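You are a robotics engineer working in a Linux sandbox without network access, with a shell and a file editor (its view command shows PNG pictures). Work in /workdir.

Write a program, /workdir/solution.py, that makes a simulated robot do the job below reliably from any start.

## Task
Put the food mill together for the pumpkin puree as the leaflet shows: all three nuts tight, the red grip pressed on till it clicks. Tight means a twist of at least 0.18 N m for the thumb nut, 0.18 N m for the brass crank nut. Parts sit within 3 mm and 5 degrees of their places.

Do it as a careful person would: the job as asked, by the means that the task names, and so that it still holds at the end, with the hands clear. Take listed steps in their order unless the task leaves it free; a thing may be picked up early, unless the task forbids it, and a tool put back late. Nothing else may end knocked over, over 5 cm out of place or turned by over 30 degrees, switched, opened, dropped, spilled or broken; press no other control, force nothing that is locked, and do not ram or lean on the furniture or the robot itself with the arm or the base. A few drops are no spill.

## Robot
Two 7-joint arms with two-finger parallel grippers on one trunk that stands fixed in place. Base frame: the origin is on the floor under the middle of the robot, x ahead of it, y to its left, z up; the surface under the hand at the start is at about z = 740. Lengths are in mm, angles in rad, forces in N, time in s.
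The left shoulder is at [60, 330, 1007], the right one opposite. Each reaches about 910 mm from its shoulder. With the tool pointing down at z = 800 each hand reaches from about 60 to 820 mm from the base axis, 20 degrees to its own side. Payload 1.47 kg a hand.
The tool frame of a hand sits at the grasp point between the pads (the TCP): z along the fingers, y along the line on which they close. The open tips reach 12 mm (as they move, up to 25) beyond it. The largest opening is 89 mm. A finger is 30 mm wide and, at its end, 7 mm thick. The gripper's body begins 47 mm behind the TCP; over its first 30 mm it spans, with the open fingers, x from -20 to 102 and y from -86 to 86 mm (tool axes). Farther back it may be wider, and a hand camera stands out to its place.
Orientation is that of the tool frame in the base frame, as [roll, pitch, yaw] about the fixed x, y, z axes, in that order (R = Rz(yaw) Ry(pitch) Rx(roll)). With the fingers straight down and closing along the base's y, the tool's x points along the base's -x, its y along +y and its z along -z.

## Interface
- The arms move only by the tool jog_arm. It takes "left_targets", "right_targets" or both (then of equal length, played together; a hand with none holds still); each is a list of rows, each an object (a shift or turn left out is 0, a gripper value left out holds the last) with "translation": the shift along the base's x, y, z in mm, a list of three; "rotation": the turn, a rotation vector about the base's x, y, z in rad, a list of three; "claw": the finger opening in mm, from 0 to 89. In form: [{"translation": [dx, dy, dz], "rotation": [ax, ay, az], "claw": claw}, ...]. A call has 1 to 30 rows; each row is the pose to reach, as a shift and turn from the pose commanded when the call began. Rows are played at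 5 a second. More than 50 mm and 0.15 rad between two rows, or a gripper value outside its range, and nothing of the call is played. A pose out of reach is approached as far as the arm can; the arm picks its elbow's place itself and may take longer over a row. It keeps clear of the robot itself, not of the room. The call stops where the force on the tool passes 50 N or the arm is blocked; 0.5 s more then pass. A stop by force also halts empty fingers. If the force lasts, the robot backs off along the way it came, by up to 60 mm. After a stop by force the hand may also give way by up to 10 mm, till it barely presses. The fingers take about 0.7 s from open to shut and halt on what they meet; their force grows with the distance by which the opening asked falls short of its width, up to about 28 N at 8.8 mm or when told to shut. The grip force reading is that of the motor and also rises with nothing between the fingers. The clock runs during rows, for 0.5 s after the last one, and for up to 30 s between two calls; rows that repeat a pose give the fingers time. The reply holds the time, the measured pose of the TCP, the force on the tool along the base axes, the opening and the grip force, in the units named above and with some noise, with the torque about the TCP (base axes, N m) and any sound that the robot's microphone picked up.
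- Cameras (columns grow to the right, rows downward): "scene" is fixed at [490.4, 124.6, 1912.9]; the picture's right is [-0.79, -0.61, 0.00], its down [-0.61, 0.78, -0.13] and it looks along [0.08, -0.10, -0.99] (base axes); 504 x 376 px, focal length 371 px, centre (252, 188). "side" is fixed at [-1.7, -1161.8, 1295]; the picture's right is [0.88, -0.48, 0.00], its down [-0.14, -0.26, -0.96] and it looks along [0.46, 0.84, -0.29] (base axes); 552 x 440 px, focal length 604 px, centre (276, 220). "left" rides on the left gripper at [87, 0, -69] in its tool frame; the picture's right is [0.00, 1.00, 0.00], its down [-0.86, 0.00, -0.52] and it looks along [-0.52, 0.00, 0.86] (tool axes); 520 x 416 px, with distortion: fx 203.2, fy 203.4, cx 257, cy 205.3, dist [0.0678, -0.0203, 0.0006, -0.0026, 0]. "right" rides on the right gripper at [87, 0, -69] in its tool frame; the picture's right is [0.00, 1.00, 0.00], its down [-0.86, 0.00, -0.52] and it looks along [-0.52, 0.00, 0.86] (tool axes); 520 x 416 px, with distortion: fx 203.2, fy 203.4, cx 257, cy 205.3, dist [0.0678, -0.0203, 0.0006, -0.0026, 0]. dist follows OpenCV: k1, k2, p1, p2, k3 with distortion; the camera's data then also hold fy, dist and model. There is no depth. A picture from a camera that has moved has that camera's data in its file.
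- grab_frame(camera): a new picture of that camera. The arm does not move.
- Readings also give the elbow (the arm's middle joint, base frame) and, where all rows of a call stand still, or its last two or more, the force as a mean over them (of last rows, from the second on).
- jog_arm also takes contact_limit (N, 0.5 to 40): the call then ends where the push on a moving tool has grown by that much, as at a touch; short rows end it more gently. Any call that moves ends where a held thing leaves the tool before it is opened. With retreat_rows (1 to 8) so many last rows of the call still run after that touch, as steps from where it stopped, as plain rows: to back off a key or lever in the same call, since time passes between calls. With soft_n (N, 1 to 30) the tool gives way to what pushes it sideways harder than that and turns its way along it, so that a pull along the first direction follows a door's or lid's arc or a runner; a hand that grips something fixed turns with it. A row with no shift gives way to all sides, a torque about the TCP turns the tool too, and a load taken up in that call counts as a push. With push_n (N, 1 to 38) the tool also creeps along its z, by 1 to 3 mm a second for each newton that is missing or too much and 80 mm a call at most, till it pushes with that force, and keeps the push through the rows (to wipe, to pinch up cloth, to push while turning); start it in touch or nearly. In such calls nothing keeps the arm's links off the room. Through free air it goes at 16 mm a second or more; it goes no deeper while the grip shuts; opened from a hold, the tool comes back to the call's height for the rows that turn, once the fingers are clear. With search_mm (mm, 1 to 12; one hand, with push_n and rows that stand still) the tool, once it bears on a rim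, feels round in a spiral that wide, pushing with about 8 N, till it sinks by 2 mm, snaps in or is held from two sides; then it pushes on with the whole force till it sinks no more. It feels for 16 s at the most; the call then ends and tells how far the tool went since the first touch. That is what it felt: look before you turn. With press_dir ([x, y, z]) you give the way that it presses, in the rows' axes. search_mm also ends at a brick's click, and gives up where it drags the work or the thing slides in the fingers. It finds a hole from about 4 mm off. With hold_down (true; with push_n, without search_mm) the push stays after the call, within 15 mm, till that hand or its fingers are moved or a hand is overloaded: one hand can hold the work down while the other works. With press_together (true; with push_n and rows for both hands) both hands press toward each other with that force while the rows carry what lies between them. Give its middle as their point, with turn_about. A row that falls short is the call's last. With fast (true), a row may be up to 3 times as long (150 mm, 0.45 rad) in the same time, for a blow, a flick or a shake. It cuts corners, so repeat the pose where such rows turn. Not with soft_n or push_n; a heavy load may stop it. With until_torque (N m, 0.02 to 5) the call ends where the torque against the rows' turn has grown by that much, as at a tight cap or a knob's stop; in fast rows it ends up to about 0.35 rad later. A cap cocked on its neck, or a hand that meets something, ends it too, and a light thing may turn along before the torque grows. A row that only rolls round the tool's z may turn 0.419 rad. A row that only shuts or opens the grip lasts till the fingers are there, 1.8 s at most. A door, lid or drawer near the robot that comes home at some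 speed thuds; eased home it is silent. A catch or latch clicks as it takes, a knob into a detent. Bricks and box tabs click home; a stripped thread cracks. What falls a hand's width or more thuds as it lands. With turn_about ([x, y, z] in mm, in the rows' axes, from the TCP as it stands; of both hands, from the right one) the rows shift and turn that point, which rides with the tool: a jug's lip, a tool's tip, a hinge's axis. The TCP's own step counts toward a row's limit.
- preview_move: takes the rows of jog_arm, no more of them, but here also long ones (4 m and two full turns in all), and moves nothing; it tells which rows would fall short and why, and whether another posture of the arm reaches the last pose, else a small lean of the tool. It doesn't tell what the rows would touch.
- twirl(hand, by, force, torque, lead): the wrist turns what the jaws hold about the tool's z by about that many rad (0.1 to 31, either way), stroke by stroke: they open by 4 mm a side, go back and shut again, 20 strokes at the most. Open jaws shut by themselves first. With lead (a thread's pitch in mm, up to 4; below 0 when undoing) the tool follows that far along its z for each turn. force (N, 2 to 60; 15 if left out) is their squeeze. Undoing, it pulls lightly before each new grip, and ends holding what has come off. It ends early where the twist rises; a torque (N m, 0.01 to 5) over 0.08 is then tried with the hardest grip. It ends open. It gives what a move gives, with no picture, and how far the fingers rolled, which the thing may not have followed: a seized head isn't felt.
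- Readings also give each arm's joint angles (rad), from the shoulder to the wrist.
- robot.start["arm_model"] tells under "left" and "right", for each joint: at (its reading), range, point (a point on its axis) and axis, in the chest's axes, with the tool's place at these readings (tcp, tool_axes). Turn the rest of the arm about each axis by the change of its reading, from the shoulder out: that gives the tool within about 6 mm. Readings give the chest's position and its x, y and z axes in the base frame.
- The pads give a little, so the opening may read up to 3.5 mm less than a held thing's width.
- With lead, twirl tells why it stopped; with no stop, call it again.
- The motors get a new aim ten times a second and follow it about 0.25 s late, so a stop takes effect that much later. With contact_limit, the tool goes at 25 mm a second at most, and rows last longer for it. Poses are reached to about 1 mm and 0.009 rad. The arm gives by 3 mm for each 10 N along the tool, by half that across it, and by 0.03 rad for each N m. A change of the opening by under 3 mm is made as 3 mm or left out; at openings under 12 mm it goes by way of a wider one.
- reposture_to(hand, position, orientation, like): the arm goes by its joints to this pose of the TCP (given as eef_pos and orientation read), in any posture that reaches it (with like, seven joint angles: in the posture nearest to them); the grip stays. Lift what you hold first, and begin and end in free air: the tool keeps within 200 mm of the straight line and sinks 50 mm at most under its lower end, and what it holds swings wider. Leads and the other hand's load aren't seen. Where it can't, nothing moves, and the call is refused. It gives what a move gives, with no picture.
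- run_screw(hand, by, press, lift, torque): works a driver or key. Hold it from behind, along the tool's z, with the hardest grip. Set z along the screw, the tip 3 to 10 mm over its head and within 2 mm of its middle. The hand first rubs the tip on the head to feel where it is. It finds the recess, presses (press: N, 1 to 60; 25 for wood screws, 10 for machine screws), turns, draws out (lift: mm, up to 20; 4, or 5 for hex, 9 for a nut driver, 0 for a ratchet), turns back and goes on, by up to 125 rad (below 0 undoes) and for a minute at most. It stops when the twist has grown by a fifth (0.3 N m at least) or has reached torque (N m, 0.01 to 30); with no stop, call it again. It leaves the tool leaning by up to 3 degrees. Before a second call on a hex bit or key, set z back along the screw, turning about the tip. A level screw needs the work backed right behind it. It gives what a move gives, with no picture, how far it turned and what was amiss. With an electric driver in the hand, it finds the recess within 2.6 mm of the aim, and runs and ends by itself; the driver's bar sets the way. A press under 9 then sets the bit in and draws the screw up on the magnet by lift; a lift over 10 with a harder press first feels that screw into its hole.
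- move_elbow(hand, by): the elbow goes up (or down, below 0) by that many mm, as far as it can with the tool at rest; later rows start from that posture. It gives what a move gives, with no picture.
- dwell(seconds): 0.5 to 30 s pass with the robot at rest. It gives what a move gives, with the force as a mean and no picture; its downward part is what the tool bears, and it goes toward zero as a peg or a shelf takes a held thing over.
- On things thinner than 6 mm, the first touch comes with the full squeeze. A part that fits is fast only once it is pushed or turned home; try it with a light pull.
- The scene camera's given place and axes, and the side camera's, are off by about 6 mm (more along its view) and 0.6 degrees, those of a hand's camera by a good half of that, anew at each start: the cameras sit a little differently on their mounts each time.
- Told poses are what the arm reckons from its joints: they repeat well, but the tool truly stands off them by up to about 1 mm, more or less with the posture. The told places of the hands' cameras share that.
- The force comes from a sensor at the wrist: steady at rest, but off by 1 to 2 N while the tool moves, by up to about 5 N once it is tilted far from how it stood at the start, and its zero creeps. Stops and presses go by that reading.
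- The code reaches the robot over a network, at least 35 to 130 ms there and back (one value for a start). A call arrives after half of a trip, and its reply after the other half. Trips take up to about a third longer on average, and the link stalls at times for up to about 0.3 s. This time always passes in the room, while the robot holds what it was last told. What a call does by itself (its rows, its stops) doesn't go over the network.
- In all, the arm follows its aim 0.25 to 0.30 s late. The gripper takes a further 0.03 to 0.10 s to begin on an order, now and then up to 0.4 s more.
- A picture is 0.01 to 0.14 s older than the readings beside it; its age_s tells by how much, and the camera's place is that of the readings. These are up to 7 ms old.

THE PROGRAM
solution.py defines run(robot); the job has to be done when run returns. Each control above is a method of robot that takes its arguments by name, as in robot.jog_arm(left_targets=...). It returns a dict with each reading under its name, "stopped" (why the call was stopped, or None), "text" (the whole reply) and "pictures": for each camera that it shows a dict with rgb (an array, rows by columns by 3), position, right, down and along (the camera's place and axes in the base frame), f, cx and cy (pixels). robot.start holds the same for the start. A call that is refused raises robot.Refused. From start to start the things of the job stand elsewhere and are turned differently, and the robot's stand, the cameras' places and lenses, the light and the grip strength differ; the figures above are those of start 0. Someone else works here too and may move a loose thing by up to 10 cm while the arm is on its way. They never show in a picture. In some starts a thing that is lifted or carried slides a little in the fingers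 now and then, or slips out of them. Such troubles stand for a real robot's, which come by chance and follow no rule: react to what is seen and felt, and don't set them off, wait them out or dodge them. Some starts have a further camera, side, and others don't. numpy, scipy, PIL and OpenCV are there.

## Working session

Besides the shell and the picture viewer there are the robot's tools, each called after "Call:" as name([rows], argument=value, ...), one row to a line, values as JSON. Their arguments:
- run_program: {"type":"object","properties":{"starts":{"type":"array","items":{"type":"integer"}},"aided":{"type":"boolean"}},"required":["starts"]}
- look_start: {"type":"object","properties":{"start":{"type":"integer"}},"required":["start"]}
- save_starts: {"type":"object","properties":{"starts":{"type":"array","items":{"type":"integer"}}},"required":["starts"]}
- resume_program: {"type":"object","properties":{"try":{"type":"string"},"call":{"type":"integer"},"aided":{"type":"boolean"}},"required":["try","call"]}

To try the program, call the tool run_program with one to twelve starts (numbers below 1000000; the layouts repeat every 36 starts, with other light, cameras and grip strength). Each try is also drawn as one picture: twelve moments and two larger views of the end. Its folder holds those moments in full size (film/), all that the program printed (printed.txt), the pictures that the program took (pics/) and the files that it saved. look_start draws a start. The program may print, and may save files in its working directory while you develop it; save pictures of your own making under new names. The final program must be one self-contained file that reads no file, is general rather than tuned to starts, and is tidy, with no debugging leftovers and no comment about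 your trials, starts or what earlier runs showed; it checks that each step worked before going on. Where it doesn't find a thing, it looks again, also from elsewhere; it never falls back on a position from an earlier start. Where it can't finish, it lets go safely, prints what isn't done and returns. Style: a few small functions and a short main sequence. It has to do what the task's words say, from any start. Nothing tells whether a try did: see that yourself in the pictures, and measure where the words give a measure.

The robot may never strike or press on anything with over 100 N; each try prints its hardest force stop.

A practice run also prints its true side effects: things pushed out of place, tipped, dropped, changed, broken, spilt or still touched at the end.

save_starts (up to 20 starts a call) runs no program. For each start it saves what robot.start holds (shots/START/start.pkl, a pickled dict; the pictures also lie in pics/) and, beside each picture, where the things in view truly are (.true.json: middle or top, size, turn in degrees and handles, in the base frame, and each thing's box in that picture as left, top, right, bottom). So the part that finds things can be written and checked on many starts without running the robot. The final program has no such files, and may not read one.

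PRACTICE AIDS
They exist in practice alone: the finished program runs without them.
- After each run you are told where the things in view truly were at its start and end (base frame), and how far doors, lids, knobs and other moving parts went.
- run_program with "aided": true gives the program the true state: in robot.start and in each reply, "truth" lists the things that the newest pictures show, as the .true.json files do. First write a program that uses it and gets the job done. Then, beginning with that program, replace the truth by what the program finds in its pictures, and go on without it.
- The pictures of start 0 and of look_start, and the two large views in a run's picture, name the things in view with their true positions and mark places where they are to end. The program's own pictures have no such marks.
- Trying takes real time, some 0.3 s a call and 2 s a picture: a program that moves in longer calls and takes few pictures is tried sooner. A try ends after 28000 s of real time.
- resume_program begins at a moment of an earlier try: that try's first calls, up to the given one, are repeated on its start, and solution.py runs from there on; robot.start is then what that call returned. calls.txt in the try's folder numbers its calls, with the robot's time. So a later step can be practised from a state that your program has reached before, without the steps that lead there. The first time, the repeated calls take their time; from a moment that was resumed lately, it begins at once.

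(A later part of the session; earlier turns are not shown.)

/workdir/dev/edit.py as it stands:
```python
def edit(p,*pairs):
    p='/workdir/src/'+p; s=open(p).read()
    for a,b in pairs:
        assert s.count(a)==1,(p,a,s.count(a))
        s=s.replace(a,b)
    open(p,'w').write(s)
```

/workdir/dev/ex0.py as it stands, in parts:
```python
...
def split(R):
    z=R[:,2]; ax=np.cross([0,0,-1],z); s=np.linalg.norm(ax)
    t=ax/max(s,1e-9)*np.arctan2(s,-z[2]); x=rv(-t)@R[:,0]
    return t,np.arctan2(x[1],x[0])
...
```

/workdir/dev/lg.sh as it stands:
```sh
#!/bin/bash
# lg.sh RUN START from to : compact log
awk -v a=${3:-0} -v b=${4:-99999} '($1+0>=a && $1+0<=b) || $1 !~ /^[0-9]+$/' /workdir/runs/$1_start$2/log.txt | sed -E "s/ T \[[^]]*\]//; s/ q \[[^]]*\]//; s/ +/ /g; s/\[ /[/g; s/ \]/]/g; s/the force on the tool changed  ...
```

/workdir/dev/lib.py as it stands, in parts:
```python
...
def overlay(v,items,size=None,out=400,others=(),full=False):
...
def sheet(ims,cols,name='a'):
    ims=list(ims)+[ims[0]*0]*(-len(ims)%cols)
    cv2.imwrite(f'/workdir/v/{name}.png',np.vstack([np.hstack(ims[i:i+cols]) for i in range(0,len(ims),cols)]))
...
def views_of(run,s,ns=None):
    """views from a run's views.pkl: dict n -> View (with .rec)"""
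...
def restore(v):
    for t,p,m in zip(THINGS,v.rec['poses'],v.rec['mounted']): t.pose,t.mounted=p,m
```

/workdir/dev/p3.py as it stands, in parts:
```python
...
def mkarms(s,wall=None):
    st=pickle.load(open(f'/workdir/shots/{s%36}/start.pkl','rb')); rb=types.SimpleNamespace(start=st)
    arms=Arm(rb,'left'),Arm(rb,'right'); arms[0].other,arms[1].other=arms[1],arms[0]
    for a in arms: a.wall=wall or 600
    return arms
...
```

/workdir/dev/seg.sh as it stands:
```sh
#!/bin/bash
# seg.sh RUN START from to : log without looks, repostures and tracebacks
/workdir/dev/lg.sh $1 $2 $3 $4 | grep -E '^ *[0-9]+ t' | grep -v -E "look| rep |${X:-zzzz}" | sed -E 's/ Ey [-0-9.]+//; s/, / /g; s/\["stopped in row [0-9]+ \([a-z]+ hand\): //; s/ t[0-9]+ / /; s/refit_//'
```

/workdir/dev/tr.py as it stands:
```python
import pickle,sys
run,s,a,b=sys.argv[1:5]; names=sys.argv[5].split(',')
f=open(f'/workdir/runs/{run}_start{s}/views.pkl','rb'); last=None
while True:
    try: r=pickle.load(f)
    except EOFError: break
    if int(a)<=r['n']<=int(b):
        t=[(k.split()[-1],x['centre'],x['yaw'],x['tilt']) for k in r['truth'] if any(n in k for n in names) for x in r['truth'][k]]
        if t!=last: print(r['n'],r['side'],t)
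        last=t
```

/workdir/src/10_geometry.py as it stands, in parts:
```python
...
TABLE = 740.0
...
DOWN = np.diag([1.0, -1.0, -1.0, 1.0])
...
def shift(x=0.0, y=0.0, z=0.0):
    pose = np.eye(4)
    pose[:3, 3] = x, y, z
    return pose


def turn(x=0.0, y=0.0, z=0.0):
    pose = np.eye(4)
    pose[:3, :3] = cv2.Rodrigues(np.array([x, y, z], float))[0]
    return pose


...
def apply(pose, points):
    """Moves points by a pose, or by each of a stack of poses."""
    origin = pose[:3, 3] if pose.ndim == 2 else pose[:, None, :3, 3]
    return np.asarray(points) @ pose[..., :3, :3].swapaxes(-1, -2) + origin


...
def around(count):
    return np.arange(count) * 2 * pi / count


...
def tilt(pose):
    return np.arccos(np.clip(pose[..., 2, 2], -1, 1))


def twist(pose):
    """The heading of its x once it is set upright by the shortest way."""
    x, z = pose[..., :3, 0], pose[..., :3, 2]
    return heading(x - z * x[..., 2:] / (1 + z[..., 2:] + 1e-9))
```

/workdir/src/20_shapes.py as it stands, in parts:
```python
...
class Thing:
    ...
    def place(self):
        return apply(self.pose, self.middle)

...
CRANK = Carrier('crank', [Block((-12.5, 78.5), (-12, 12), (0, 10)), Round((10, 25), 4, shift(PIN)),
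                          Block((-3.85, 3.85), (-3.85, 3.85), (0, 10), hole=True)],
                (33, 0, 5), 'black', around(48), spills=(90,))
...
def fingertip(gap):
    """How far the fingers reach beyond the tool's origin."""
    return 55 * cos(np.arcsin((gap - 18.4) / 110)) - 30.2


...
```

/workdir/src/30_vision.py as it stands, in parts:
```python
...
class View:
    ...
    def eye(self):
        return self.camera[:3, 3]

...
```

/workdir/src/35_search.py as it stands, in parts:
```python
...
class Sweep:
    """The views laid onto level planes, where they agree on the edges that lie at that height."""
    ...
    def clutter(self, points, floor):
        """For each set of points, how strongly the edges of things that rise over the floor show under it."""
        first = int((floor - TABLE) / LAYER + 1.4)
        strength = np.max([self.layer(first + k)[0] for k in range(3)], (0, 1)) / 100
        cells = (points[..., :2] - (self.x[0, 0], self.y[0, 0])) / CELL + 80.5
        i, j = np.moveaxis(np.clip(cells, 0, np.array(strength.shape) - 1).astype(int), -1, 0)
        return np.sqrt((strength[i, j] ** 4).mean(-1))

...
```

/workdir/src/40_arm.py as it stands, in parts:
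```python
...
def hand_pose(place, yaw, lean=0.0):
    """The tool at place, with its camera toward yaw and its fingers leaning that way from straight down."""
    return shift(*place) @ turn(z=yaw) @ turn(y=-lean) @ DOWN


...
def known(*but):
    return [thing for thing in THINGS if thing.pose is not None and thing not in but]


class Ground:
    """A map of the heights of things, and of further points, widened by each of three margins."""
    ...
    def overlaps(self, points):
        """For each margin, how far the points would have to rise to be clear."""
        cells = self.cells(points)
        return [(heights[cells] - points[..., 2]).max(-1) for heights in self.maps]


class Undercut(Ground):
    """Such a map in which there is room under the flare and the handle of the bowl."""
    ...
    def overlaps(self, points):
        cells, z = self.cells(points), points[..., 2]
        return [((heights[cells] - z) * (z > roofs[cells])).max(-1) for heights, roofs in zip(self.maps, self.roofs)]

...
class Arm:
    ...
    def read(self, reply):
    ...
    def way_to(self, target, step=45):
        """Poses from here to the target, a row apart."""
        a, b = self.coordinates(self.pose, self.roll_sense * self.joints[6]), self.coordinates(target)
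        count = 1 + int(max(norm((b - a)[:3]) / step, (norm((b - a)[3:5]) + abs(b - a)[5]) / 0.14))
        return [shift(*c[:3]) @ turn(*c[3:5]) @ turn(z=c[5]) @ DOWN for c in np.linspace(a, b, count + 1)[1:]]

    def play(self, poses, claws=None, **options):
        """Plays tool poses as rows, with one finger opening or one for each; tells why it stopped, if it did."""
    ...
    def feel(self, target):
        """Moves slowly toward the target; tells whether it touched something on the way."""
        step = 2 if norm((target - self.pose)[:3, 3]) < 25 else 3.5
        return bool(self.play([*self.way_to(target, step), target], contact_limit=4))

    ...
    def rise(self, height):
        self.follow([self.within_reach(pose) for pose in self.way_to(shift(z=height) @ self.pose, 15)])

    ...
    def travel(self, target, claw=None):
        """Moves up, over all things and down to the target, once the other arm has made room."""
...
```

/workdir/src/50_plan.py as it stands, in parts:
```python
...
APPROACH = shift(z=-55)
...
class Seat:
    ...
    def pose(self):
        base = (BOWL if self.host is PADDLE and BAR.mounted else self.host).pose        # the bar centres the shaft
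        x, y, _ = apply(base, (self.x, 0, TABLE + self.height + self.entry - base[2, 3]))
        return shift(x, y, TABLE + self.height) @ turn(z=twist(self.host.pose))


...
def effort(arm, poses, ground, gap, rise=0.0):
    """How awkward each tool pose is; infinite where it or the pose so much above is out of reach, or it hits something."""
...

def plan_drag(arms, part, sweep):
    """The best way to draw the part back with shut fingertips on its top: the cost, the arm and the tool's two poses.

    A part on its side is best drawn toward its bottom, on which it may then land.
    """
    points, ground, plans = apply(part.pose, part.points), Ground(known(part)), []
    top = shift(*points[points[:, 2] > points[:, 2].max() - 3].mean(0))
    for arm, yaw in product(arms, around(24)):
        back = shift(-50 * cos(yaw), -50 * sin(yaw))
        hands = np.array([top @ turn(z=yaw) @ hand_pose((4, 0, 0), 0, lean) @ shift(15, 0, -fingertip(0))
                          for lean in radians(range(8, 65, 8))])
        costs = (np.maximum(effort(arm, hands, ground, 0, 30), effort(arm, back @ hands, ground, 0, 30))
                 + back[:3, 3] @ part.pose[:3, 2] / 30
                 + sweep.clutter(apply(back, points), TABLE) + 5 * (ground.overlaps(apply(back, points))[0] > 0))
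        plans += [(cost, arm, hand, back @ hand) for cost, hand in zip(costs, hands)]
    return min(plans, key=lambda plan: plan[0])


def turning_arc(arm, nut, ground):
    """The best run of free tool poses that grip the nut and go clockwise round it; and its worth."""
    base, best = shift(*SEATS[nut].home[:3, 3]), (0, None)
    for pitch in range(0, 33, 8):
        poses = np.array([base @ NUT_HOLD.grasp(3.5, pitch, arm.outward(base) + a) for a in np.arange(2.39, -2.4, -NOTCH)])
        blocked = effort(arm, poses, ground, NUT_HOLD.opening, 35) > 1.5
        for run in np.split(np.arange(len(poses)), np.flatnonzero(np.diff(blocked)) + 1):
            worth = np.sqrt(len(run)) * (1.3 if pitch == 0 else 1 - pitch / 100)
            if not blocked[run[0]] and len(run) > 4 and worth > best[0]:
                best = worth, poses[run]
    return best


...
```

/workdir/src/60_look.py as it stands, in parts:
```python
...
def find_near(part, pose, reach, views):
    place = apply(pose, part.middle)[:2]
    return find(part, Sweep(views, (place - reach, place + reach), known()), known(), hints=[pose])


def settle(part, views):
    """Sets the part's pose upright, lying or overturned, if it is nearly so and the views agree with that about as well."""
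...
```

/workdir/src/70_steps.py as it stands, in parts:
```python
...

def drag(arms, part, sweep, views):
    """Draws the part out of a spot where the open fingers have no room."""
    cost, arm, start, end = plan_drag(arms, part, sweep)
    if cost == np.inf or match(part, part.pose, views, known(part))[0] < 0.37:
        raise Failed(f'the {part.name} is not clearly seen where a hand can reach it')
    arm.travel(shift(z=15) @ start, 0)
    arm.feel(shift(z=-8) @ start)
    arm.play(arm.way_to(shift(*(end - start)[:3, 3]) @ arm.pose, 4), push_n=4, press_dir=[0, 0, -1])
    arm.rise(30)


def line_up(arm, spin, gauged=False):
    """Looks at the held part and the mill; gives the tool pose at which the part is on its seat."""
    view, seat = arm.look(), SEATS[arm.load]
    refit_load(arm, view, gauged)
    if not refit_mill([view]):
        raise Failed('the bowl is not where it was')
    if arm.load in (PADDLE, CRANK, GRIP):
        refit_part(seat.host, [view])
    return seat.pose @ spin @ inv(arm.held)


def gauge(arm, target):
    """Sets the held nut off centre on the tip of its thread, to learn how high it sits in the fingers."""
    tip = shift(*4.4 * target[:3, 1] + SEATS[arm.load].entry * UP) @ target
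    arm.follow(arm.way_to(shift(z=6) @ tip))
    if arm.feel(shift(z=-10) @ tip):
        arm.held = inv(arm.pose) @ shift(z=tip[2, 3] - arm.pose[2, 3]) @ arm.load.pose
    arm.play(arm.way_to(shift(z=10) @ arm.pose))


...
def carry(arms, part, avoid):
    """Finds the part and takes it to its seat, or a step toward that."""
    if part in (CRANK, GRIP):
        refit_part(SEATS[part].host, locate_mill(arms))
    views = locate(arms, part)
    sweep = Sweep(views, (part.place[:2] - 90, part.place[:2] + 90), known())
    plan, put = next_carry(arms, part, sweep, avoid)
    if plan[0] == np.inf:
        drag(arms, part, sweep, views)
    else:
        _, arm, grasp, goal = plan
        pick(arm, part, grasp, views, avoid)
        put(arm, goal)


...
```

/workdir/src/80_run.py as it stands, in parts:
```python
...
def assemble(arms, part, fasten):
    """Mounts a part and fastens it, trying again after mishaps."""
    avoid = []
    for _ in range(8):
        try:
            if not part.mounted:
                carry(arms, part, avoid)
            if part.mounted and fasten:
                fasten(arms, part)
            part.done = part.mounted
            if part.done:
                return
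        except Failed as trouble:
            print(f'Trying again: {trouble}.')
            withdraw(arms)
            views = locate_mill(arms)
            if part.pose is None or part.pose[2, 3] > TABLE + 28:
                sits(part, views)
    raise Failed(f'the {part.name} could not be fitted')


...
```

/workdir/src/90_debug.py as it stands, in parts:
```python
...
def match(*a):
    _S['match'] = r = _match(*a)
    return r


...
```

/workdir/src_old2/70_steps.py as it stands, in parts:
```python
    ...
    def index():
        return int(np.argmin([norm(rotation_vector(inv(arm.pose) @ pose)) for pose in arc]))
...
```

View /workdir/v/a.png

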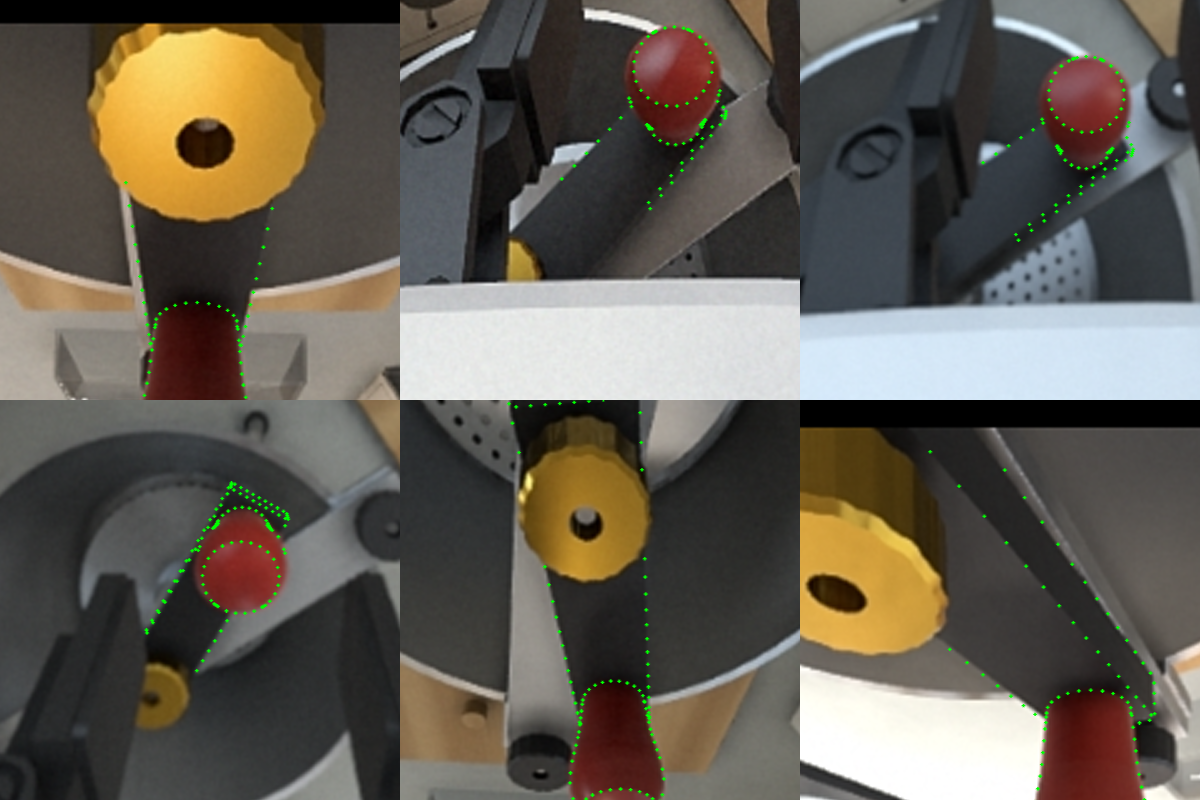

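```bash
cd /workdir && export OMP_NUM_THREADS=1 && W=170 dev/seg.sh 036 62 432 497 | grep -E 'settle|plan_carry|FAILED in pick|cl:|= pick'; W=170 dev/seg.sh 036 75 420 466 | grep -E 'find|settle|plan_carry|FAILED in pick|cl:|= pick| 2 '|tail -n 14; W=170 dev/seg.sh 036 69 398 408 | grep -E 'find|settle|plan_carry|FAILED in pick|cl:|= pick';  W=170 dev/seg.sh 036 72 68 76 | grep -E 'find|settle|plan_carry|FAILED in pick|cl:|= pick'; python dev/tr.py 036 69 398 420 "mill crank";python dev/tr.py 036 72 60 90 "paddle"; grep -E '^ *(43[0-9]|44[0-4]|46[0-9]) .*look' runs/036_start62/log.txt | awk '{printf $1" "}'; grep -E '^ *(43[0-9]) .*look' runs/036_start75/log.txt | awk '{printf $1" "}'
```

```text
 439 = settle brass nut [699. -224. 753.8] y11.1 t0.0 ERR [1. 0. -1.2] (y142 t0)
 439 = plan_carry 0.89 right lean 0>0 yaw 11>26 goal [658.7 -13.3 879.]
 444 . r 17 {cl: 4} [699.4 -223.9 784.] [-180. 0.1 11.3] F [-0.4 -0.4 0.8] g 43.2 TOUCH
 444 FAILED in pick the fingers do not get round the brass nut
 464 = settle brass nut [699.3 -223.9 753.3] y-9.2 t0.0 ERR [1.3 0.1 -1.7] (y142 t0)
 464 = plan_carry 0.98 right lean 8>8 yaw -54>26 goal [662. -11.7 879.]
 469 . r 17 {cl: 4} [698. -220.7 785.7] [-180. -7.9 -54.2] F [-0.5 -0.4 0.5] g 34.8 TOUCH
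 469 FAILED in pick the fingers do not get round the brass nut
 489 = settle brass nut [698.2 -225.6 755.4] y-3.3 t11.6 ERR [1.2 -1.6 0.4] (y142 t0)
 489 = plan_carry 0.90 right lean 8>8 yaw 57>26 goal [661.9 -11.7 879.]
 494 . r 17 {cl: 4} [695.8 -223.8 776.1] [172.4 -2.9 56.7] F [-0.7 -0.6 0.7] g 34.8 
 495 = pick m0.36 gap 26.8 brass nut [698.4 -225.3 755.] y-4.2 t9.2 ERR [1.4 -1.3 0.] (y142 t0)
 436 . r 2 [803.1 -268.3 768.6] [179.9 -8. 19.4] F [-0.5 -0.5 -0.5] g 0.0 
 436 FAILED in pick the fingers missed the brass nut
 442 . l 2 [521.5 112. 942.7] [180. -25.9 -0.2] F [-0.3 -0.8 -0.1] g 88.8 
 446 . l 2 [522. -48.6 966.4] [179.8 -25.6 0.] F [-0.6 -0.4 -0.3] g 88.8 
 449 . r 2 [735.2 -348.1 943.] [179.8 -25.9 -0.1] F [-0.4 0.0 -0.6] g 88.8 
 452 = find 0.72 brass nut [818.7 -217.7 744.5] y-0.0 t9.1 ERR [1.7 -0.7 -2.5] (y61 t0)
 458 . r 2 [722.4 -261.5 820.7] [179.8 -25.6 0.] F [-0.1 -0.1 -0.6] g 88.8 
 459 = find 0.59 brass nut [818.3 -217.8 744.9] y3.0 t5.8 ERR [1.3 -0.8 -2.1] (y61 t0)
 459 = settle brass nut [817.9 -217.5 747.5] y-0.7 t0.0 ERR [0.9 -0.5 0.5] (y61 t0)
 459 = plan_carry 1.49 right lean 32>32 yaw 14>31 goal [591.6 32.3 879.]
 460 . r 2 [722.7 -261.7 864.4] [179.8 -25.7 0.] F [0.0 0.1 -0.4] g 88.8 
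 464 . r 17 {cl: 4} [810.2 -219.9 769.8] [179.7 -32. 14.4] F [-0.1 -0.4 -0.2] g 43.2 
 465 . r 2 [809.9 -219.5 769.9] [-180. -31.9 14.3] F [0.1 0.2 0.1] g 26.0 
 465 = pick m0.68 gap 26.0 brass nut [817.9 -217.7 747.5] y-0.7 t0.0 ERR [0.9 -0.7 0.5] (y61 t0)
 403 = find 0.65 crank [586.1 447.2 749.7] y39.6 t0.1 ERR [-0.9 0.2 -2.3] (y39 t0)
 403 = settle crank [586.1 447.2 752.5] y39.6 t0.0 ERR [-0.9 0.2 0.5] (y39 t0)
 403 = plan_carry 1.47 left lean 0>0 yaw 40>-93 goal [611.5 -11.7 863.5]
 406 FAILED in pick the crank is not where it was
 71 = find 0.61 paddle [369.2 -205.9 792.1] y-108.7 t0.8 ERR [2.2 -0.9 -1.9] (y-109 t0)
 71 = settle paddle [369.1 -206. 794.] y-108.9 t0.0 ERR [2.1 -1. 0.] (y-109 t0)
 71 = plan_carry 0.31 right lean 0>0 yaw 11>30 goal [613.8 -60.4 776.3]
 74 FAILED in pick the paddle is not where it was
401 left [('crank', [587.0, 447.0, 752.0], 39.0, 0)]
406 left [('crank', [640.0, 470.0, 752.0], 39.0, 0)]
64 left [('paddle', [367.0, -205.0, 794.0], -109.0, 0)]
74 right [('paddle', [365.0, -119.0, 794.0], -93.0, 0)]
430 432 435 439 443 460 464 468 430 434 
```

```bash
cd /workdir && export OMP_NUM_THREADS=1 && python dev/v2.py 036:62:439:BRASS_NUT:70 036:62:443:BRASS_NUT:130 036:62:468:BRASS_NUT:130; W=170 dev/seg.sh 036 62 440 446;  python dev/tr.py 036 62 400 495 "brass,board"
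```

```text
 440 . r 2 [582.2 -244.6 864.3] [179.9 -25.7 0.] F [-0.6 -0.3 0.1] g 88.9 
 442 . r 2 [699. -224.2 828.2] [179.9 0. 10.8] F [-0.6 -0.3 0.4] g 43.2 
 444 . r 17 {cl: 4} [699.4 -223.9 784.] [-180. 0.1 11.3] F [-0.4 -0.4 0.8] g 43.2 TOUCH
 444 FAILED in pick the fingers do not get round the brass nut
 444 FAILED in carry the fingers do not get round the brass nut
 445 . l 4 [310.3 330.2 1059.7] [179.9 0.1 0.1] F [0.3 -0.7 0.4] g 60.1 
 446 . r 4 [699.3 -223.9 784.] [179.9 0.1 11.3] F [-0.5 -0.4 0.3] g 61.1 
400 right [('nut', [698.0, -224.0, 755.0], 142.0, 0), ('board', [655.0, -235.0, 750.0], -92.0, 0)]
476 right [('nut', [697.0, -224.0, 755.0], 142.0, 0), ('board', [654.0, -236.0, 750.0], -92.0, 0)]
```

View /workdir/v/a.png

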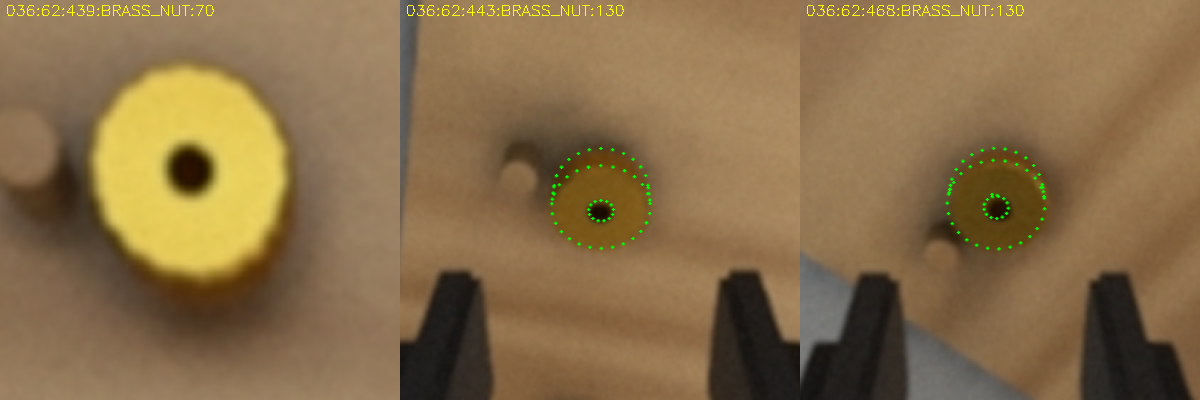

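```bash
cd /workdir && cat src/35_search.py; cat dev/p5.py dev/p3.py
```

```text
# ---------------------------------------------------------------- finding things

CELL, LAYER = 3.0, 6.0
TABLE_AREA = (230, -540), (980, 640)
LEAFLET_AREA = (680, -800), (960, 300)


class Sweep:
    """The views laid onto level planes, where they agree on the edges that lie at that height."""

    def __init__(self, views, area, others=()):
        self.views, self.layers = views, {}
        self.x, self.y = np.meshgrid(*(np.arange(low, high, CELL) for low, high in zip(*area)), indexing='ij')
        self.clear = [view.clear.copy() for view in views]
        for (view, clear), thing in product(zip(views, self.clear), others):
            view.blank(clear, thing)

    def layer(self, index):
        """Maps of the edges in each of eight directions (in percent), and of the paints, so many layers over the table."""
        if index not in self.layers:
            points = np.dstack([self.x, self.y, 0 * self.x + TABLE + index * LAYER])
            edges, paint, total = 0, {}, 0.15
            for view, clear in zip(self.views, self.clear):
                pixels = view.project(points).astype(np.float32)
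                weight = sample(clear, pixels, cv2.INTER_NEAREST) * (300 / norm(points - view.eye, axis=2)) ** 3
                edges = edges + weight * edge_field(sample(view.image, pixels), 0.12)
                paint = {k: paint.get(k, 0) + weight * sample(v, pixels) for k, v in view.paints.items()}
                total = total + weight
            edges = [np.pad((100 * edges / total * np.exp(-1j * a)).real.round().astype(np.int8), 80) for a in around(8)]
            self.layers[index] = edges, {k: np.float32(v / total) for k, v in paint.items()}
        return self.layers[index]

    def response(self, thing, pose):
        """How well the thing, at this pose about the origin, fits when moved over each cell."""
        edges = moved(pose, thing.outline(pose, (TABLE + 350) * UP))
        edges = edges[(abs(edges[:, 5]) < 0.9) & (edges[:, 2] < TABLE + 135)]
        edges = edges[::len(edges) // 100 + 1]
        rows, columns = self.x.shape
        total = np.zeros_like(self.x, np.int16)
        for x, y, z, dx, dy, _ in edges:
            i, j = 80 + round(x / CELL), 80 + round(y / CELL)
            maps = self.layer(round((z - TABLE) / LAYER))[0]
            total += maps[round(arctan2(dy, dx) * 8 / pi) % 8][i:i + rows, j:j + columns]
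        total = total / np.float32(100 * len(edges))
        if thing.paint:
            paint = self.layer(round((np.percentile(edges[:, 2], 70) - TABLE) / LAYER))[1][thing.paint]
            if thing.paint == 'dotted':
                return cv2.blur(paint, (33, 33))
            total = (total + 0.3) * np.minimum(2 * cv2.blur(paint, (5, 5)), 1)
        return total

    def clutter(self, points, floor):
        """For each set of points, how strongly the edges of things that rise over the floor show under it."""
        first = int((floor - TABLE) / LAYER + 1.4)
        strength = np.max([self.layer(first + k)[0] for k in range(3)], (0, 1)) / 100
        cells = (points[..., :2] - (self.x[0, 0], self.y[0, 0])) / CELL + 80.5
        i, j = np.moveaxis(np.clip(cells, 0, np.array(strength.shape) - 1).astype(int), -1, 0)
        return np.sqrt((strength[i, j] ** 4).mean(-1))

    def guesses(self, thing, tip, count, others, wrong):
        """The likeliest poses of the thing at this tip, at different places that other things leave free."""
        rises = (0, 7, 14) if thing in PARTS else (0,)
        poses = [shift(z=rise) @ rest(thing, attitude) for attitude in attitudes(thing, [tip]) for rise in rises]
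        best, which = np.zeros_like(self.x), np.zeros(self.x.shape, int)
        for index, pose in enumerate(poses):
            response = self.response(thing, pose)
            which[response > best] = index
            best = np.maximum(best, response)
        for x, y, _ in wrong:
            best[hypot(self.x - x, self.y - y) < 25] = 0
        while count and best.max() > 0.05:
            cell = np.unravel_index(best.argmax(), best.shape)
            best[hypot(self.x - self.x[cell], self.y - self.y[cell]) < 15] = 0
            pose = shift(self.x[cell], self.y[cell]) @ poses[which[cell]]
            if not taken(thing, pose, others):
                count -= 1
                yield pose


def taken(thing, pose, others):
    """Whether the thing at this pose would be where one of the others is."""
    middle = apply(pose, thing.middle)
    return any(norm(middle - other.place) < 300 if thing in LEAFLETS and other in LEAFLETS
               else any(piece.contains(apply(inv(other.pose), [middle]), 8)[0] for piece in other.shape)
               for other in others)


def on_table(thing, pose):
    """The pose, raised as far as it takes to keep the thing out of the table."""
    return shift(z=max(TABLE - apply(pose, thing.points)[:, 2].min(), 0)) @ pose


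def rest(thing, attitude):
    """The thing in this attitude on the table, with its middle over the origin."""
    return on_table(thing, attitude @ shift(*-np.array(thing.middle)))


def attitudes(thing, tips):
    for tip, yaw in product(radians(tips), thing.yaws):
        ways = around(int(max(1, np.sqrt(abs(sin(tip))) * (6 + thing.radius / 4 + 4 * abs(sin(tip))))))
        for toward in [yaw + pi / 2] if thing is CRANK else ways:
            yield turn(z=toward) @ turn(y=tip) @ turn(z=yaw - toward)


def best_views(thing, pose, views, others, count=4):
    """The views that show most of the thing, from nearest."""
    points = apply(pose, thing.points[::len(thing.points) // 40 + 1])
    worth = [view.sees(points, others).mean() ** 2 / norm(view.eye - points.mean(0)) for view in views]
    return [views[i] for i in np.argsort(worth)[::-1][:count] if worth[i] > 0.3 * max(worth)]


def paint_contrast(thing, pose, view):
    """How much more of the thing's paint shows within its outline than just round it."""
    area = np.zeros_like(view.clear)
    cv2.fillConvexPoly(area, cv2.convexHull(view.project(apply(pose, thing.points)).round().astype(np.int32)), 1)
    ring = cv2.dilate(area, np.ones((11, 11))) - cv2.dilate(area, np.ones((5, 5)))
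    within, outside = (cv2.mean(view.paints[thing.paint], mask * view.clear)[0] for mask in (area, ring))
    return within - 1.6 * outside


def score(thing, pose, views, others):
    """From 0 to 1, how sure the views make it that the thing lies at this pose."""
    lowest = apply(pose, thing.points)[:, 2].min() - TABLE
    if not views or not -9 < lowest < 25 or taken(thing, pose, others):
        return 0
    share = match(thing, pose, views, others)[0]
    if thing.paint:
        contrast = np.mean([paint_contrast(thing, pose, view) for view in views])
        share *= np.clip(contrast / {'white': 0.12, 'brass': 0.25}.get(thing.paint, 0.5), 0, 1)
    if thing is CRANK and tilt(pose) < 1:      # the bright top of its pin tells one end from the other
        top = apply(pose, [(PIN, 0, 25)])
        share *= 1 - 0.3 * np.mean([sample(view.paints['black'], view.project(top)[None]) for view in views])
    return share


def lookalikes(thing, pose):
    """Other poses at the same place that are easily taken for this one."""
    if thing is CRANK:
        return [pose @ about(thing.middle, turn(z=yaw) @ turn(y=dip) @ turn(x=roll))
                for yaw, dip, roll in product((0, pi), (-0.25, 0, 0.25), around(4 if thing.fallen else 1))]
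    if thing is PADDLE:
        return [pose @ shift(z=CLIMB * yaw) @ turn(z=yaw) for yaw in radians((-60, -40, -20, 20, 40, 60))]
    return [shift(*apply(pose, thing.middle)) @ attitude @ shift(*-np.array(thing.middle))
            for attitude in attitudes(thing, thing.tips) if thing.radius < 30]


def find(thing, sweep, others, count=6, slack=(20, 20, 6, 0.4, 0.4, 0.4), wrong=(), hints=()):
    """The best score that any pose of the thing gets in the sweep's views, and that pose."""
    def refine(pose):
        views = best_views(thing, pose, sweep.views, others)
        pose = fit(thing, pose, views, others, slack)
        return score(thing, pose, views, others), pose

    guesses = [pose for tip in thing.tips for pose in sweep.guesses(thing, tip, count, others, wrong)]
    best = max(map(refine, [*hints, *guesses]), key=lambda found: found[0], default=(0, None))
    if best[0] > 0.1:
        best = max([best, *map(refine, lookalikes(thing, best[1]))], key=lambda found: found[0])
    return best


exec(open('/workdir/dev/p3.py').read().split("if __name__")[0])
run,s,n,name=sys.argv[1:5]; n=int(n)
V=views_of(run,s,[n]); restore(V[n]); arms=mkarms(int(s),596)
part=eval(name)
if len(sys.argv)>5: part.pose=eval(sys.argv[5])
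hold=HOLDS[part]; ground=Ground(known(part)); floor=max(apply(part.pose,part.points)[:,2].min(),TABLE)
G,C=map(np.array,zip(*hold.grasps(part.pose,floor))); H=part.pose@G
print([ (l.pose[:3,3]) for l in LEAFLETS if l.pose is not None])
empty=Ground([])
for a in arms:
    e0=effort(a,H,empty,hold.opening,40); e1=effort(a,H,Undercut(known(part)),hold.opening,40); e2=effort(a,H@APPROACH,ground,hold.opening,40)
    print(a.side,len(H),np.isfinite(e0).sum(),np.isfinite(e1).sum(),np.isfinite(e2).sum())
    for i in np.argsort(np.where(np.isfinite(e1),e1-10,e0))[:12]:
        if np.isfinite(e0[i]): print('  lean %.0f yaw %.0f C %.2f e %.2f %.2f %.2f stretch %.0f %.0f'%(np.degrees(tilt(H[i]@DOWN)),np.degrees(twist(H[i]@DOWN)),C[i],e0[i],e1[i],e2[i],a.stretch(H[i]),a.stretch(shift(z=40)@H[i])))
exec(open('/workdir/dev/lib.py').read())
def mkarms(s,wall=None):
    st=pickle.load(open(f'/workdir/shots/{s%36}/start.pkl','rb')); rb=types.SimpleNamespace(start=st)
    arms=Arm(rb,'left'),Arm(rb,'right'); arms[0].other,arms[1].other=arms[1],arms[0]
    for a in arms: a.wall=wall or 600
    return arms
if __name__=='__main__':
    V=views_of('024',40,[434,436,439]); restore(V[439]); arms=mkarms(40,596)
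    part=CRANK; views=[V[434],V[436]]
    sweep=Sweep(views,(part.place[:2]-90,part.place[:2]+90),known())
    hold=HOLDS[part]; ground=Ground(known(part)); floor=max(apply(part.pose,part.points)[:,2].min(),TABLE)
    G,C=map(np.array,zip(*hold.grasps(part.pose,floor))); H=part.pose@G; goal=SEATS[part].pose
    cl=sweep.clutter(apply(H,hand_points(hold.opening)[0]),floor); a=arms[0]
    e1=effort(a,H,ground,hold.opening,40); e2=effort(a,H@APPROACH,ground,hold.opening,40); e3=effort(a,goal@G,ground,hold.opening,46)
    for i in range(len(G)): print(G[i][:3,3].round(0),'%.2f cl %.2f e %.2f %.2f %.2f'%(C[i],cl[i],e1[i],e2[i],e3[i]), np.degrees(twist(G[i]@DOWN)).round())
```

```bash
cd /workdir && export OMP_NUM_THREADS=1 && python - <<'EOF'
exec(open('dev/edit.py').read())
edit('50_plan.py',
("""    points, ground, plans = apply(part.pose, part.points), Ground(known(part)), []
    top = shift(*points[points[:, 2] > points[:, 2].max() - 3].mean(0))
""","""    points, ground, undercut, plans = apply(part.pose, part.points), Ground(known(part)), Undercut(known(part)), []
    top = shift(*points[points[:, 2] > points[:, 2].max() - 3].mean(0))
    room = np.vstack([points[::3] + (20 * cos(a), 20 * sin(a), 0) for a in around(6)])
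"""),
("""                          for lean in radians(range(8, 65, 8))])
        costs = (np.maximum(effort(arm, hands, ground, 0, 30), effort(arm, back @ hands, ground, 0, 30))
                 + back[:3, 3] @ part.pose[:3, 2] / 30
                 + sweep.clutter(apply(back, points), TABLE) + 5 * (ground.overlaps(apply(back, points))[0] > 0))
""","""                          for lean in radians(range(8, 73, 8))])
        costs = (np.max([effort(arm, shift(z=10) @ hands @ APPROACH, ground, 0, 30),
                         *(effort(arm, move @ hands, undercut, 0) for move in (shift(z=10), np.eye(4), back))], 0)
                 + back[:3, 3] @ part.pose[:3, 2] / 30
                 + 3 * sweep.clutter(apply(back, room), TABLE) + 5 * (undercut.overlaps(apply(back, points))[0] > 0))
"""))
edit('70_steps.py',
("""    arm.travel(shift(z=15) @ start, 0)
    arm.feel(shift(z=-8) @ start)
""","""    arm.travel(shift(z=10) @ start @ APPROACH, 0)
    arm.feel(shift(z=10) @ start)
    arm.feel(shift(z=-8) @ start)
"""),
("""press_dir=[0, 0, -1])
    arm.rise(30)
""","""press_dir=[0, 0, -1])
    arm.play([shift(z=10) @ arm.pose, *arm.way_to(shift(z=10) @ arm.pose @ APPROACH, 15)])
"""),
("""    if plan[0] == np.inf:
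        drag(arms, part, sweep, views)
    else:
""","""    if plan[0] == np.inf or len(avoid) > 2:
        avoid.clear()
        drag(arms, part, sweep, views)
    else:
"""))
edit('80_run.py',("for _ in range(8):","for _ in range(12):"))
EOF
cat > dev/p6.py <<'EOF'
exec(open('/workdir/dev/p3.py').read().split("if __name__")[0])
run,s,ns,name=sys.argv[1:5]; ns=eval(ns)
V=views_of(run,s,ns); views=[V[n] for n in ns]; restore(views[-1]); arms=mkarms(int(s),596)
part=eval(name); part.fallen=True
T=views[-1].rec['truth'][{'crank':'mill crank'}.get(part.name,part.name)][0]
share,part.pose=find_near(part,shift(*T['centre'])@shift(*-np.array(part.middle)),60,views); settle(part,views); print(share,part.place,np.degrees(tilt(part.pose)),part.pose[:3,2],match(part,part.pose,views,known(part)))
sweep=Sweep(views,(part.place[:2]-90,part.place[:2]+90),known())
t=time.time(); c,a,st,en=plan_drag(arms,part,sweep); print(c,a.side,st[:3,3],'lean %.0f yaw %.0f'%(np.degrees(tilt(st@DOWN)),np.degrees(twist(st@DOWN))),(en-st)[:3,3],time.time()-t)
sheet([overlay(v,[(part,part.pose)],260,500,known(part)) for v in views],2)
EOF
grep -E '^ *(15[0-9]|16[0-3]) .*look' runs/036_start42/log.txt | awk '{printf $1" "}'; grep -E '^ *(44[7-9]|45[0-3]) .*look' runs/036_start72/log.txt | awk '{printf $1" "}'; echo; python dev/p6.py 036 42 161,163 BAR; cp v/a.png v/b.png; python dev/p6.py 036 72 451,453 CRANK; python -c "
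import cv2,numpy as np; cv2.imwrite('/workdir/v/a.png',np.vstack([cv2.imread('/workdir/v/b.png'),cv2.imread('/workdir/v/a.png')]))"
```

```text
150 152 154 156 161 163 451 453 
0.7330051955747771 [638.6  229.22 743.  ] 0.00014728523383440752 [0. 0. 1.] (np.float64(0.701526575811343), 375)
1.0214544777283021 left [648.6  235.13 773.22] lean 16 yaw 30 [-43.3 -25.    0. ] 0.29311704635620117
0.20958906887152287 [664.14  42.32 755.58] 76.34803668600843 [ 0.16 -0.96  0.24] (np.float64(0.13310480310674738), 149)
inf left [706.29  48.34 795.22] lean 8 yaw 0 [-50.   0.   0.] 0.29146742820739746
```

View /workdir/v/a.png

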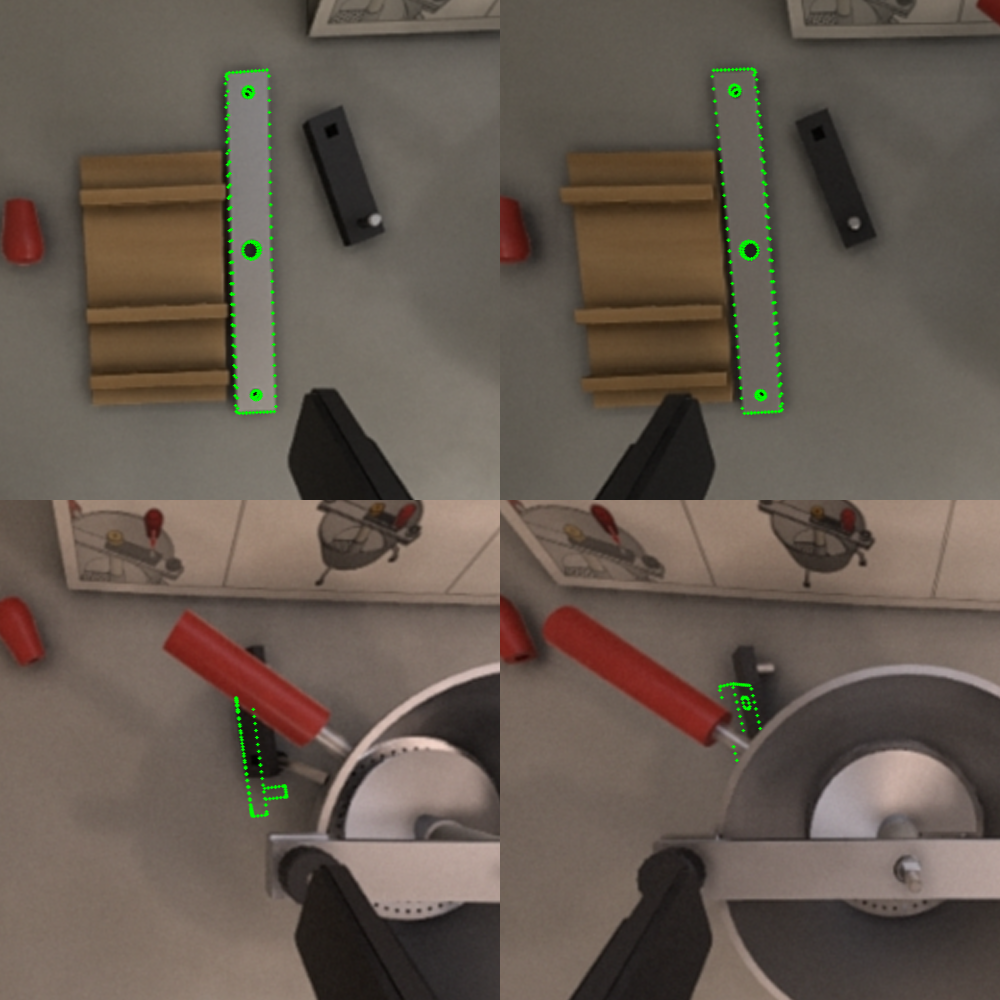

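```bash
cd /workdir && export OMP_NUM_THREADS=1 && cat > dev/p7.py <<'EOF'
exec(open('/workdir/dev/p3.py').read().split("if __name__")[0])
V=views_of('036',72,range(447,458)); views=[V[451],V[453]]; restore(V[max(V)]); arms=mkarms(72,596); part=CRANK
print(list(V),part.place,np.degrees(tilt(part.pose)),part.pose[:3,2],match(part,part.pose,views,known(part)))
sweep=Sweep(views,(part.place[:2]-90,part.place[:2]+90),known())
c,a,st,en=plan_drag(arms,part,sweep); print(c,a.side,st[:3,3],'lean %.0f yaw %.0f'%(np.degrees(tilt(st@DOWN)),np.degrees(twist(st@DOWN))),(en-st)[:3,3])
points=apply(part.pose,part.points); top=shift(*points[points[:,2]>points[:,2].max()-3].mean(0)); g,u=Ground(known(part)),Undercut(known(part)); print(top[:3,3])
for yaw in range(-105,1,15):
    hands=np.array([top@turn(z=radians(yaw))@hand_pose((4,0,0),0,l)@shift(15,0,-fingertip(0)) for l in radians(range(40,81,8))]); a=arms[0]
    print(yaw,effort(a,hands,Ground([]),0),effort(a,hands,u,0),effort(a,shift(z=10)@hands@APPROACH,g,0,30))
EOF
python dev/p7.py
```

```text
[451, 453, 455, 457] [689.76  39.61 753.64] 120.04877057076432 [ 0.14 -0.85 -0.5 ] (np.float64(0.39489447864063193), 146)
inf left [705.    36.46 791.54] lean 8 yaw 0 [-50.   0.   0.]
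[689.49  36.46 765.66]
-105 [0.91 1.14 1.38 1.91  inf  inf] [inf inf inf inf inf inf] [inf inf inf inf inf inf]
-90 [0.85 1.07 1.31 1.83  inf  inf] [inf inf inf inf inf inf] [inf inf inf inf inf inf]
-75 [0.79 0.99 1.21 1.72  inf  inf] [inf inf inf inf inf inf] [ inf  inf  inf 2.77 3.46  inf]
-60 [0.72 0.91 1.12 1.61  inf  inf] [ inf  inf  inf 2.91  inf  inf] [ inf  inf  inf 1.66 2.26  inf]
-45 [0.68 0.85 1.05 1.53  inf  inf] [inf inf inf inf inf inf] [ inf  inf 2.34 1.56 3.32  inf]
-30 [0.65 0.82 1.01 1.49  inf  inf] [inf inf inf inf inf inf] [inf inf inf inf inf inf]
-15 [0.66 0.83 1.02 1.5   inf  inf] [inf inf inf inf inf inf] [inf inf inf inf inf inf]
0 [0.69 0.87 1.07 1.55  inf  inf] [inf inf inf inf inf inf] [inf inf inf inf inf inf]
```

```bash
cd /workdir && export OMP_NUM_THREADS=1 && python - <<'EOF'
exec(open('dev/edit.py').read())
s=open('src/50_plan.py').read()
a=s.index('def plan_drag'); b=s.index('def turning_arc')
s=s[:a]+'''def plan_drag(arms, part, sweep):
    """The best way to draw the part back with shut fingertips on its top: the cost, the arm and the tool's two poses.

    A part on its side is best drawn toward its bottom, on which it may then land.
    """
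    points, ground, undercut, plans = apply(part.pose, part.points), Ground(known(part)), Undercut(known(part)), []
    top = points[points[:, 2] > points[:, 2].max() - 3]
    room = np.vstack([points[::3] + (20 * cos(a), 20 * sin(a), 0) for a in around(6)])
    for arm, yaw, aside in product(arms, around(24), np.outer((0, -0.2, 0.2, -0.4, 0.4), top[-1] - top[0])):
        back = shift(-50 * cos(yaw), -50 * sin(yaw))
        hands = np.array([shift(*top.mean(0) + aside) @ turn(z=yaw) @ hand_pose((4, 0, 0), 0, lean) @ shift(15, 0, -fingertip(0))
                          for lean in radians(range(8, 65, 8))])
        costs = (np.max([effort(arm, shift(z=6) @ hands @ APPROACH, ground, 0, 30),
                         *(effort(arm, move @ hands, undercut, 0) for move in (shift(z=6), np.eye(4), back))], 0)
                 + (back[:3, 3] @ part.pose[:3, 2] + norm(aside)) / 30
                 + 3 * sweep.clutter(apply(back, room), TABLE) + 5 * (undercut.overlaps(apply(back, points))[0] > 0))
        plans += [(cost, arm, hand, back @ hand) for cost, hand in zip(costs, hands)]
    return min(plans, key=lambda plan: plan[0])


'''+s[b:]
open('src/50_plan.py','w').write(s)
s=open('src/70_steps.py').read()
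a=s.index('def drag'); b=s.index('def line_up')
s=s[:a]+s[a:b].replace('shift(z=10)','shift(z=6)')+s[b:]
open('src/70_steps.py','w').write(s)
EOF
python dev/p7.py | head -2;  python dev/p6.py 036 42 161,163 BAR; cat dev/test_main.py; sed -n '/^def drag/,/^def line_up/p' src/70_steps.py
```

```text
[451, 453, 455, 457] [689.76  39.61 753.64] 120.04877057076432 [ 0.14 -0.85 -0.5 ] (np.float64(0.39489447864063193), 146)
inf left [705.    36.46 791.54] lean 8 yaw 0 [-50.   0.   0.]
0.7330051955747771 [638.6  229.22 743.  ] 0.00014728523383440752 [0. 0. 1.] (np.float64(0.701526575811343), 375)
1.0214544777283021 left [648.6  235.13 773.22] lean 16 yaw 30 [-43.3 -25.    0. ] 0.9108412265777588


# ================================================================ recovery test
_MAXFAIL, _MAXWALL = 12, 900


def insert(arm, goal):
    _log('WOULD INSERT', _desc(arm.load, arm.origin))
    _S['ok'] = True
    set_down(arm, arm.origin)


def _move(arms, part, attitudes, lift=0):
    views = locate(arms, part)
    sweep = Sweep(views, (part.place[:2] - 90, part.place[:2] + 90), known())
    if 'middle' not in _S:
        _S['middle'] = Sweep(close_views(nearest(arms, part.place), np.array([470, 0, 0])), ((300, -330), (690, 330)), known())
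    goals = shift(z=lift) @ free_spot(part, np.eye(4), _S['middle']) @ np.array([rest(part, a) for a in attitudes])
    plan = plan_carry(arms, part, part.pose, goals, 20, sweep)
    if plan[0] > 5.5:
        raise Failed('no test plan')
    _, arm, grasp, goal = plan
    pick(arm, part, grasp, views, [])
    if lift:
        arm.travel(goal @ inv(arm.held))
        arm.let_go()
        arm.follow(arm.way_to(arm.pose @ APPROACH, 15))
    else:
        set_down(arm, goal)


def _overturn(arms, part):
    tipped = lambda tip, spins: [turn(z=t) @ turn(y=radians(tip)) @ turn(z=s) for t, s in product(around(12), spins)]
    if part is CRANK:
        _move(arms, part, [turn(z=pi), turn(z=0)])
        HOLDS[part].pitches = range(-64, 65, 4)
        try:
            _move(arms, part, tipped(106, (0, pi)), 50)
        finally:
            HOLDS[part].pitches = range(-24, 25, 8)
    elif part is PADDLE:
        _move(arms, part, tipped(70, around(12)), 3)
    else:
        _move(arms, part, [turn(z=s) for s in around(24)])
        _move(arms, part, [turn(y=pi / 2) @ turn(z=s) for s in around(24)] + [turn(y=-pi / 2) @ turn(z=s) for s in around(24)])
        _move(arms, part, tipped(164, around(24)), 2)
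    _log('DROPPED', part.name)
    part.fallen = True


def _run(robot):
    global refit_part
    arms = left, right = Arm(robot, 'left'), Arm(robot, 'right')
    left.other, right.other = right, left
    find_parts(find_fixtures(arms))
    for seat in SEATS.values():
        seat.host = BOWL
    refit_part = lambda *a: True
    far = []
    which = {727: [CRANK], 677: [PADDLE], 649: [BRASS_NUT], 627: [THUMB_NUTS[0]]}
    c = _S['truth']['food mill bowl'][0]['centre'][0]
    for part in which.get(c, [CRANK]):
        _S['ok'], avoid = False, []
        try:
            if not far:
                _overturn(arms, part)
        except Failed as e:
            withdraw(arms)
        for _ in range(4):
            try:
                carry(arms, part, avoid)
            except Failed as e:
                withdraw(arms)
            if _S['ok']:
                break
        _log('RESULT', part.name, _S['ok'])
        print(part.name, _S['ok'])
    withdraw(arms)
def drag(arms, part, sweep, views):
    """Draws the part out of a spot where the open fingers have no room."""
    cost, arm, start, end = plan_drag(arms, part, sweep)
    if cost == np.inf or match(part, part.pose, views, known(part))[0] < 0.37:
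        raise Failed(f'the {part.name} is not clearly seen where a hand can reach it')
    arm.travel(shift(z=6) @ start @ APPROACH, 0)
    arm.feel(shift(z=6) @ start)
    arm.feel(shift(z=-8) @ start)
    arm.play(arm.way_to(shift(*(end - start)[:3, 3]) @ arm.pose, 4), push_n=4, press_dir=[0, 0, -1])
    arm.play([shift(z=6) @ arm.pose, *arm.way_to(shift(z=6) @ arm.pose @ APPROACH, 15)])


def line_up(arm, spin, gauged=False):
```

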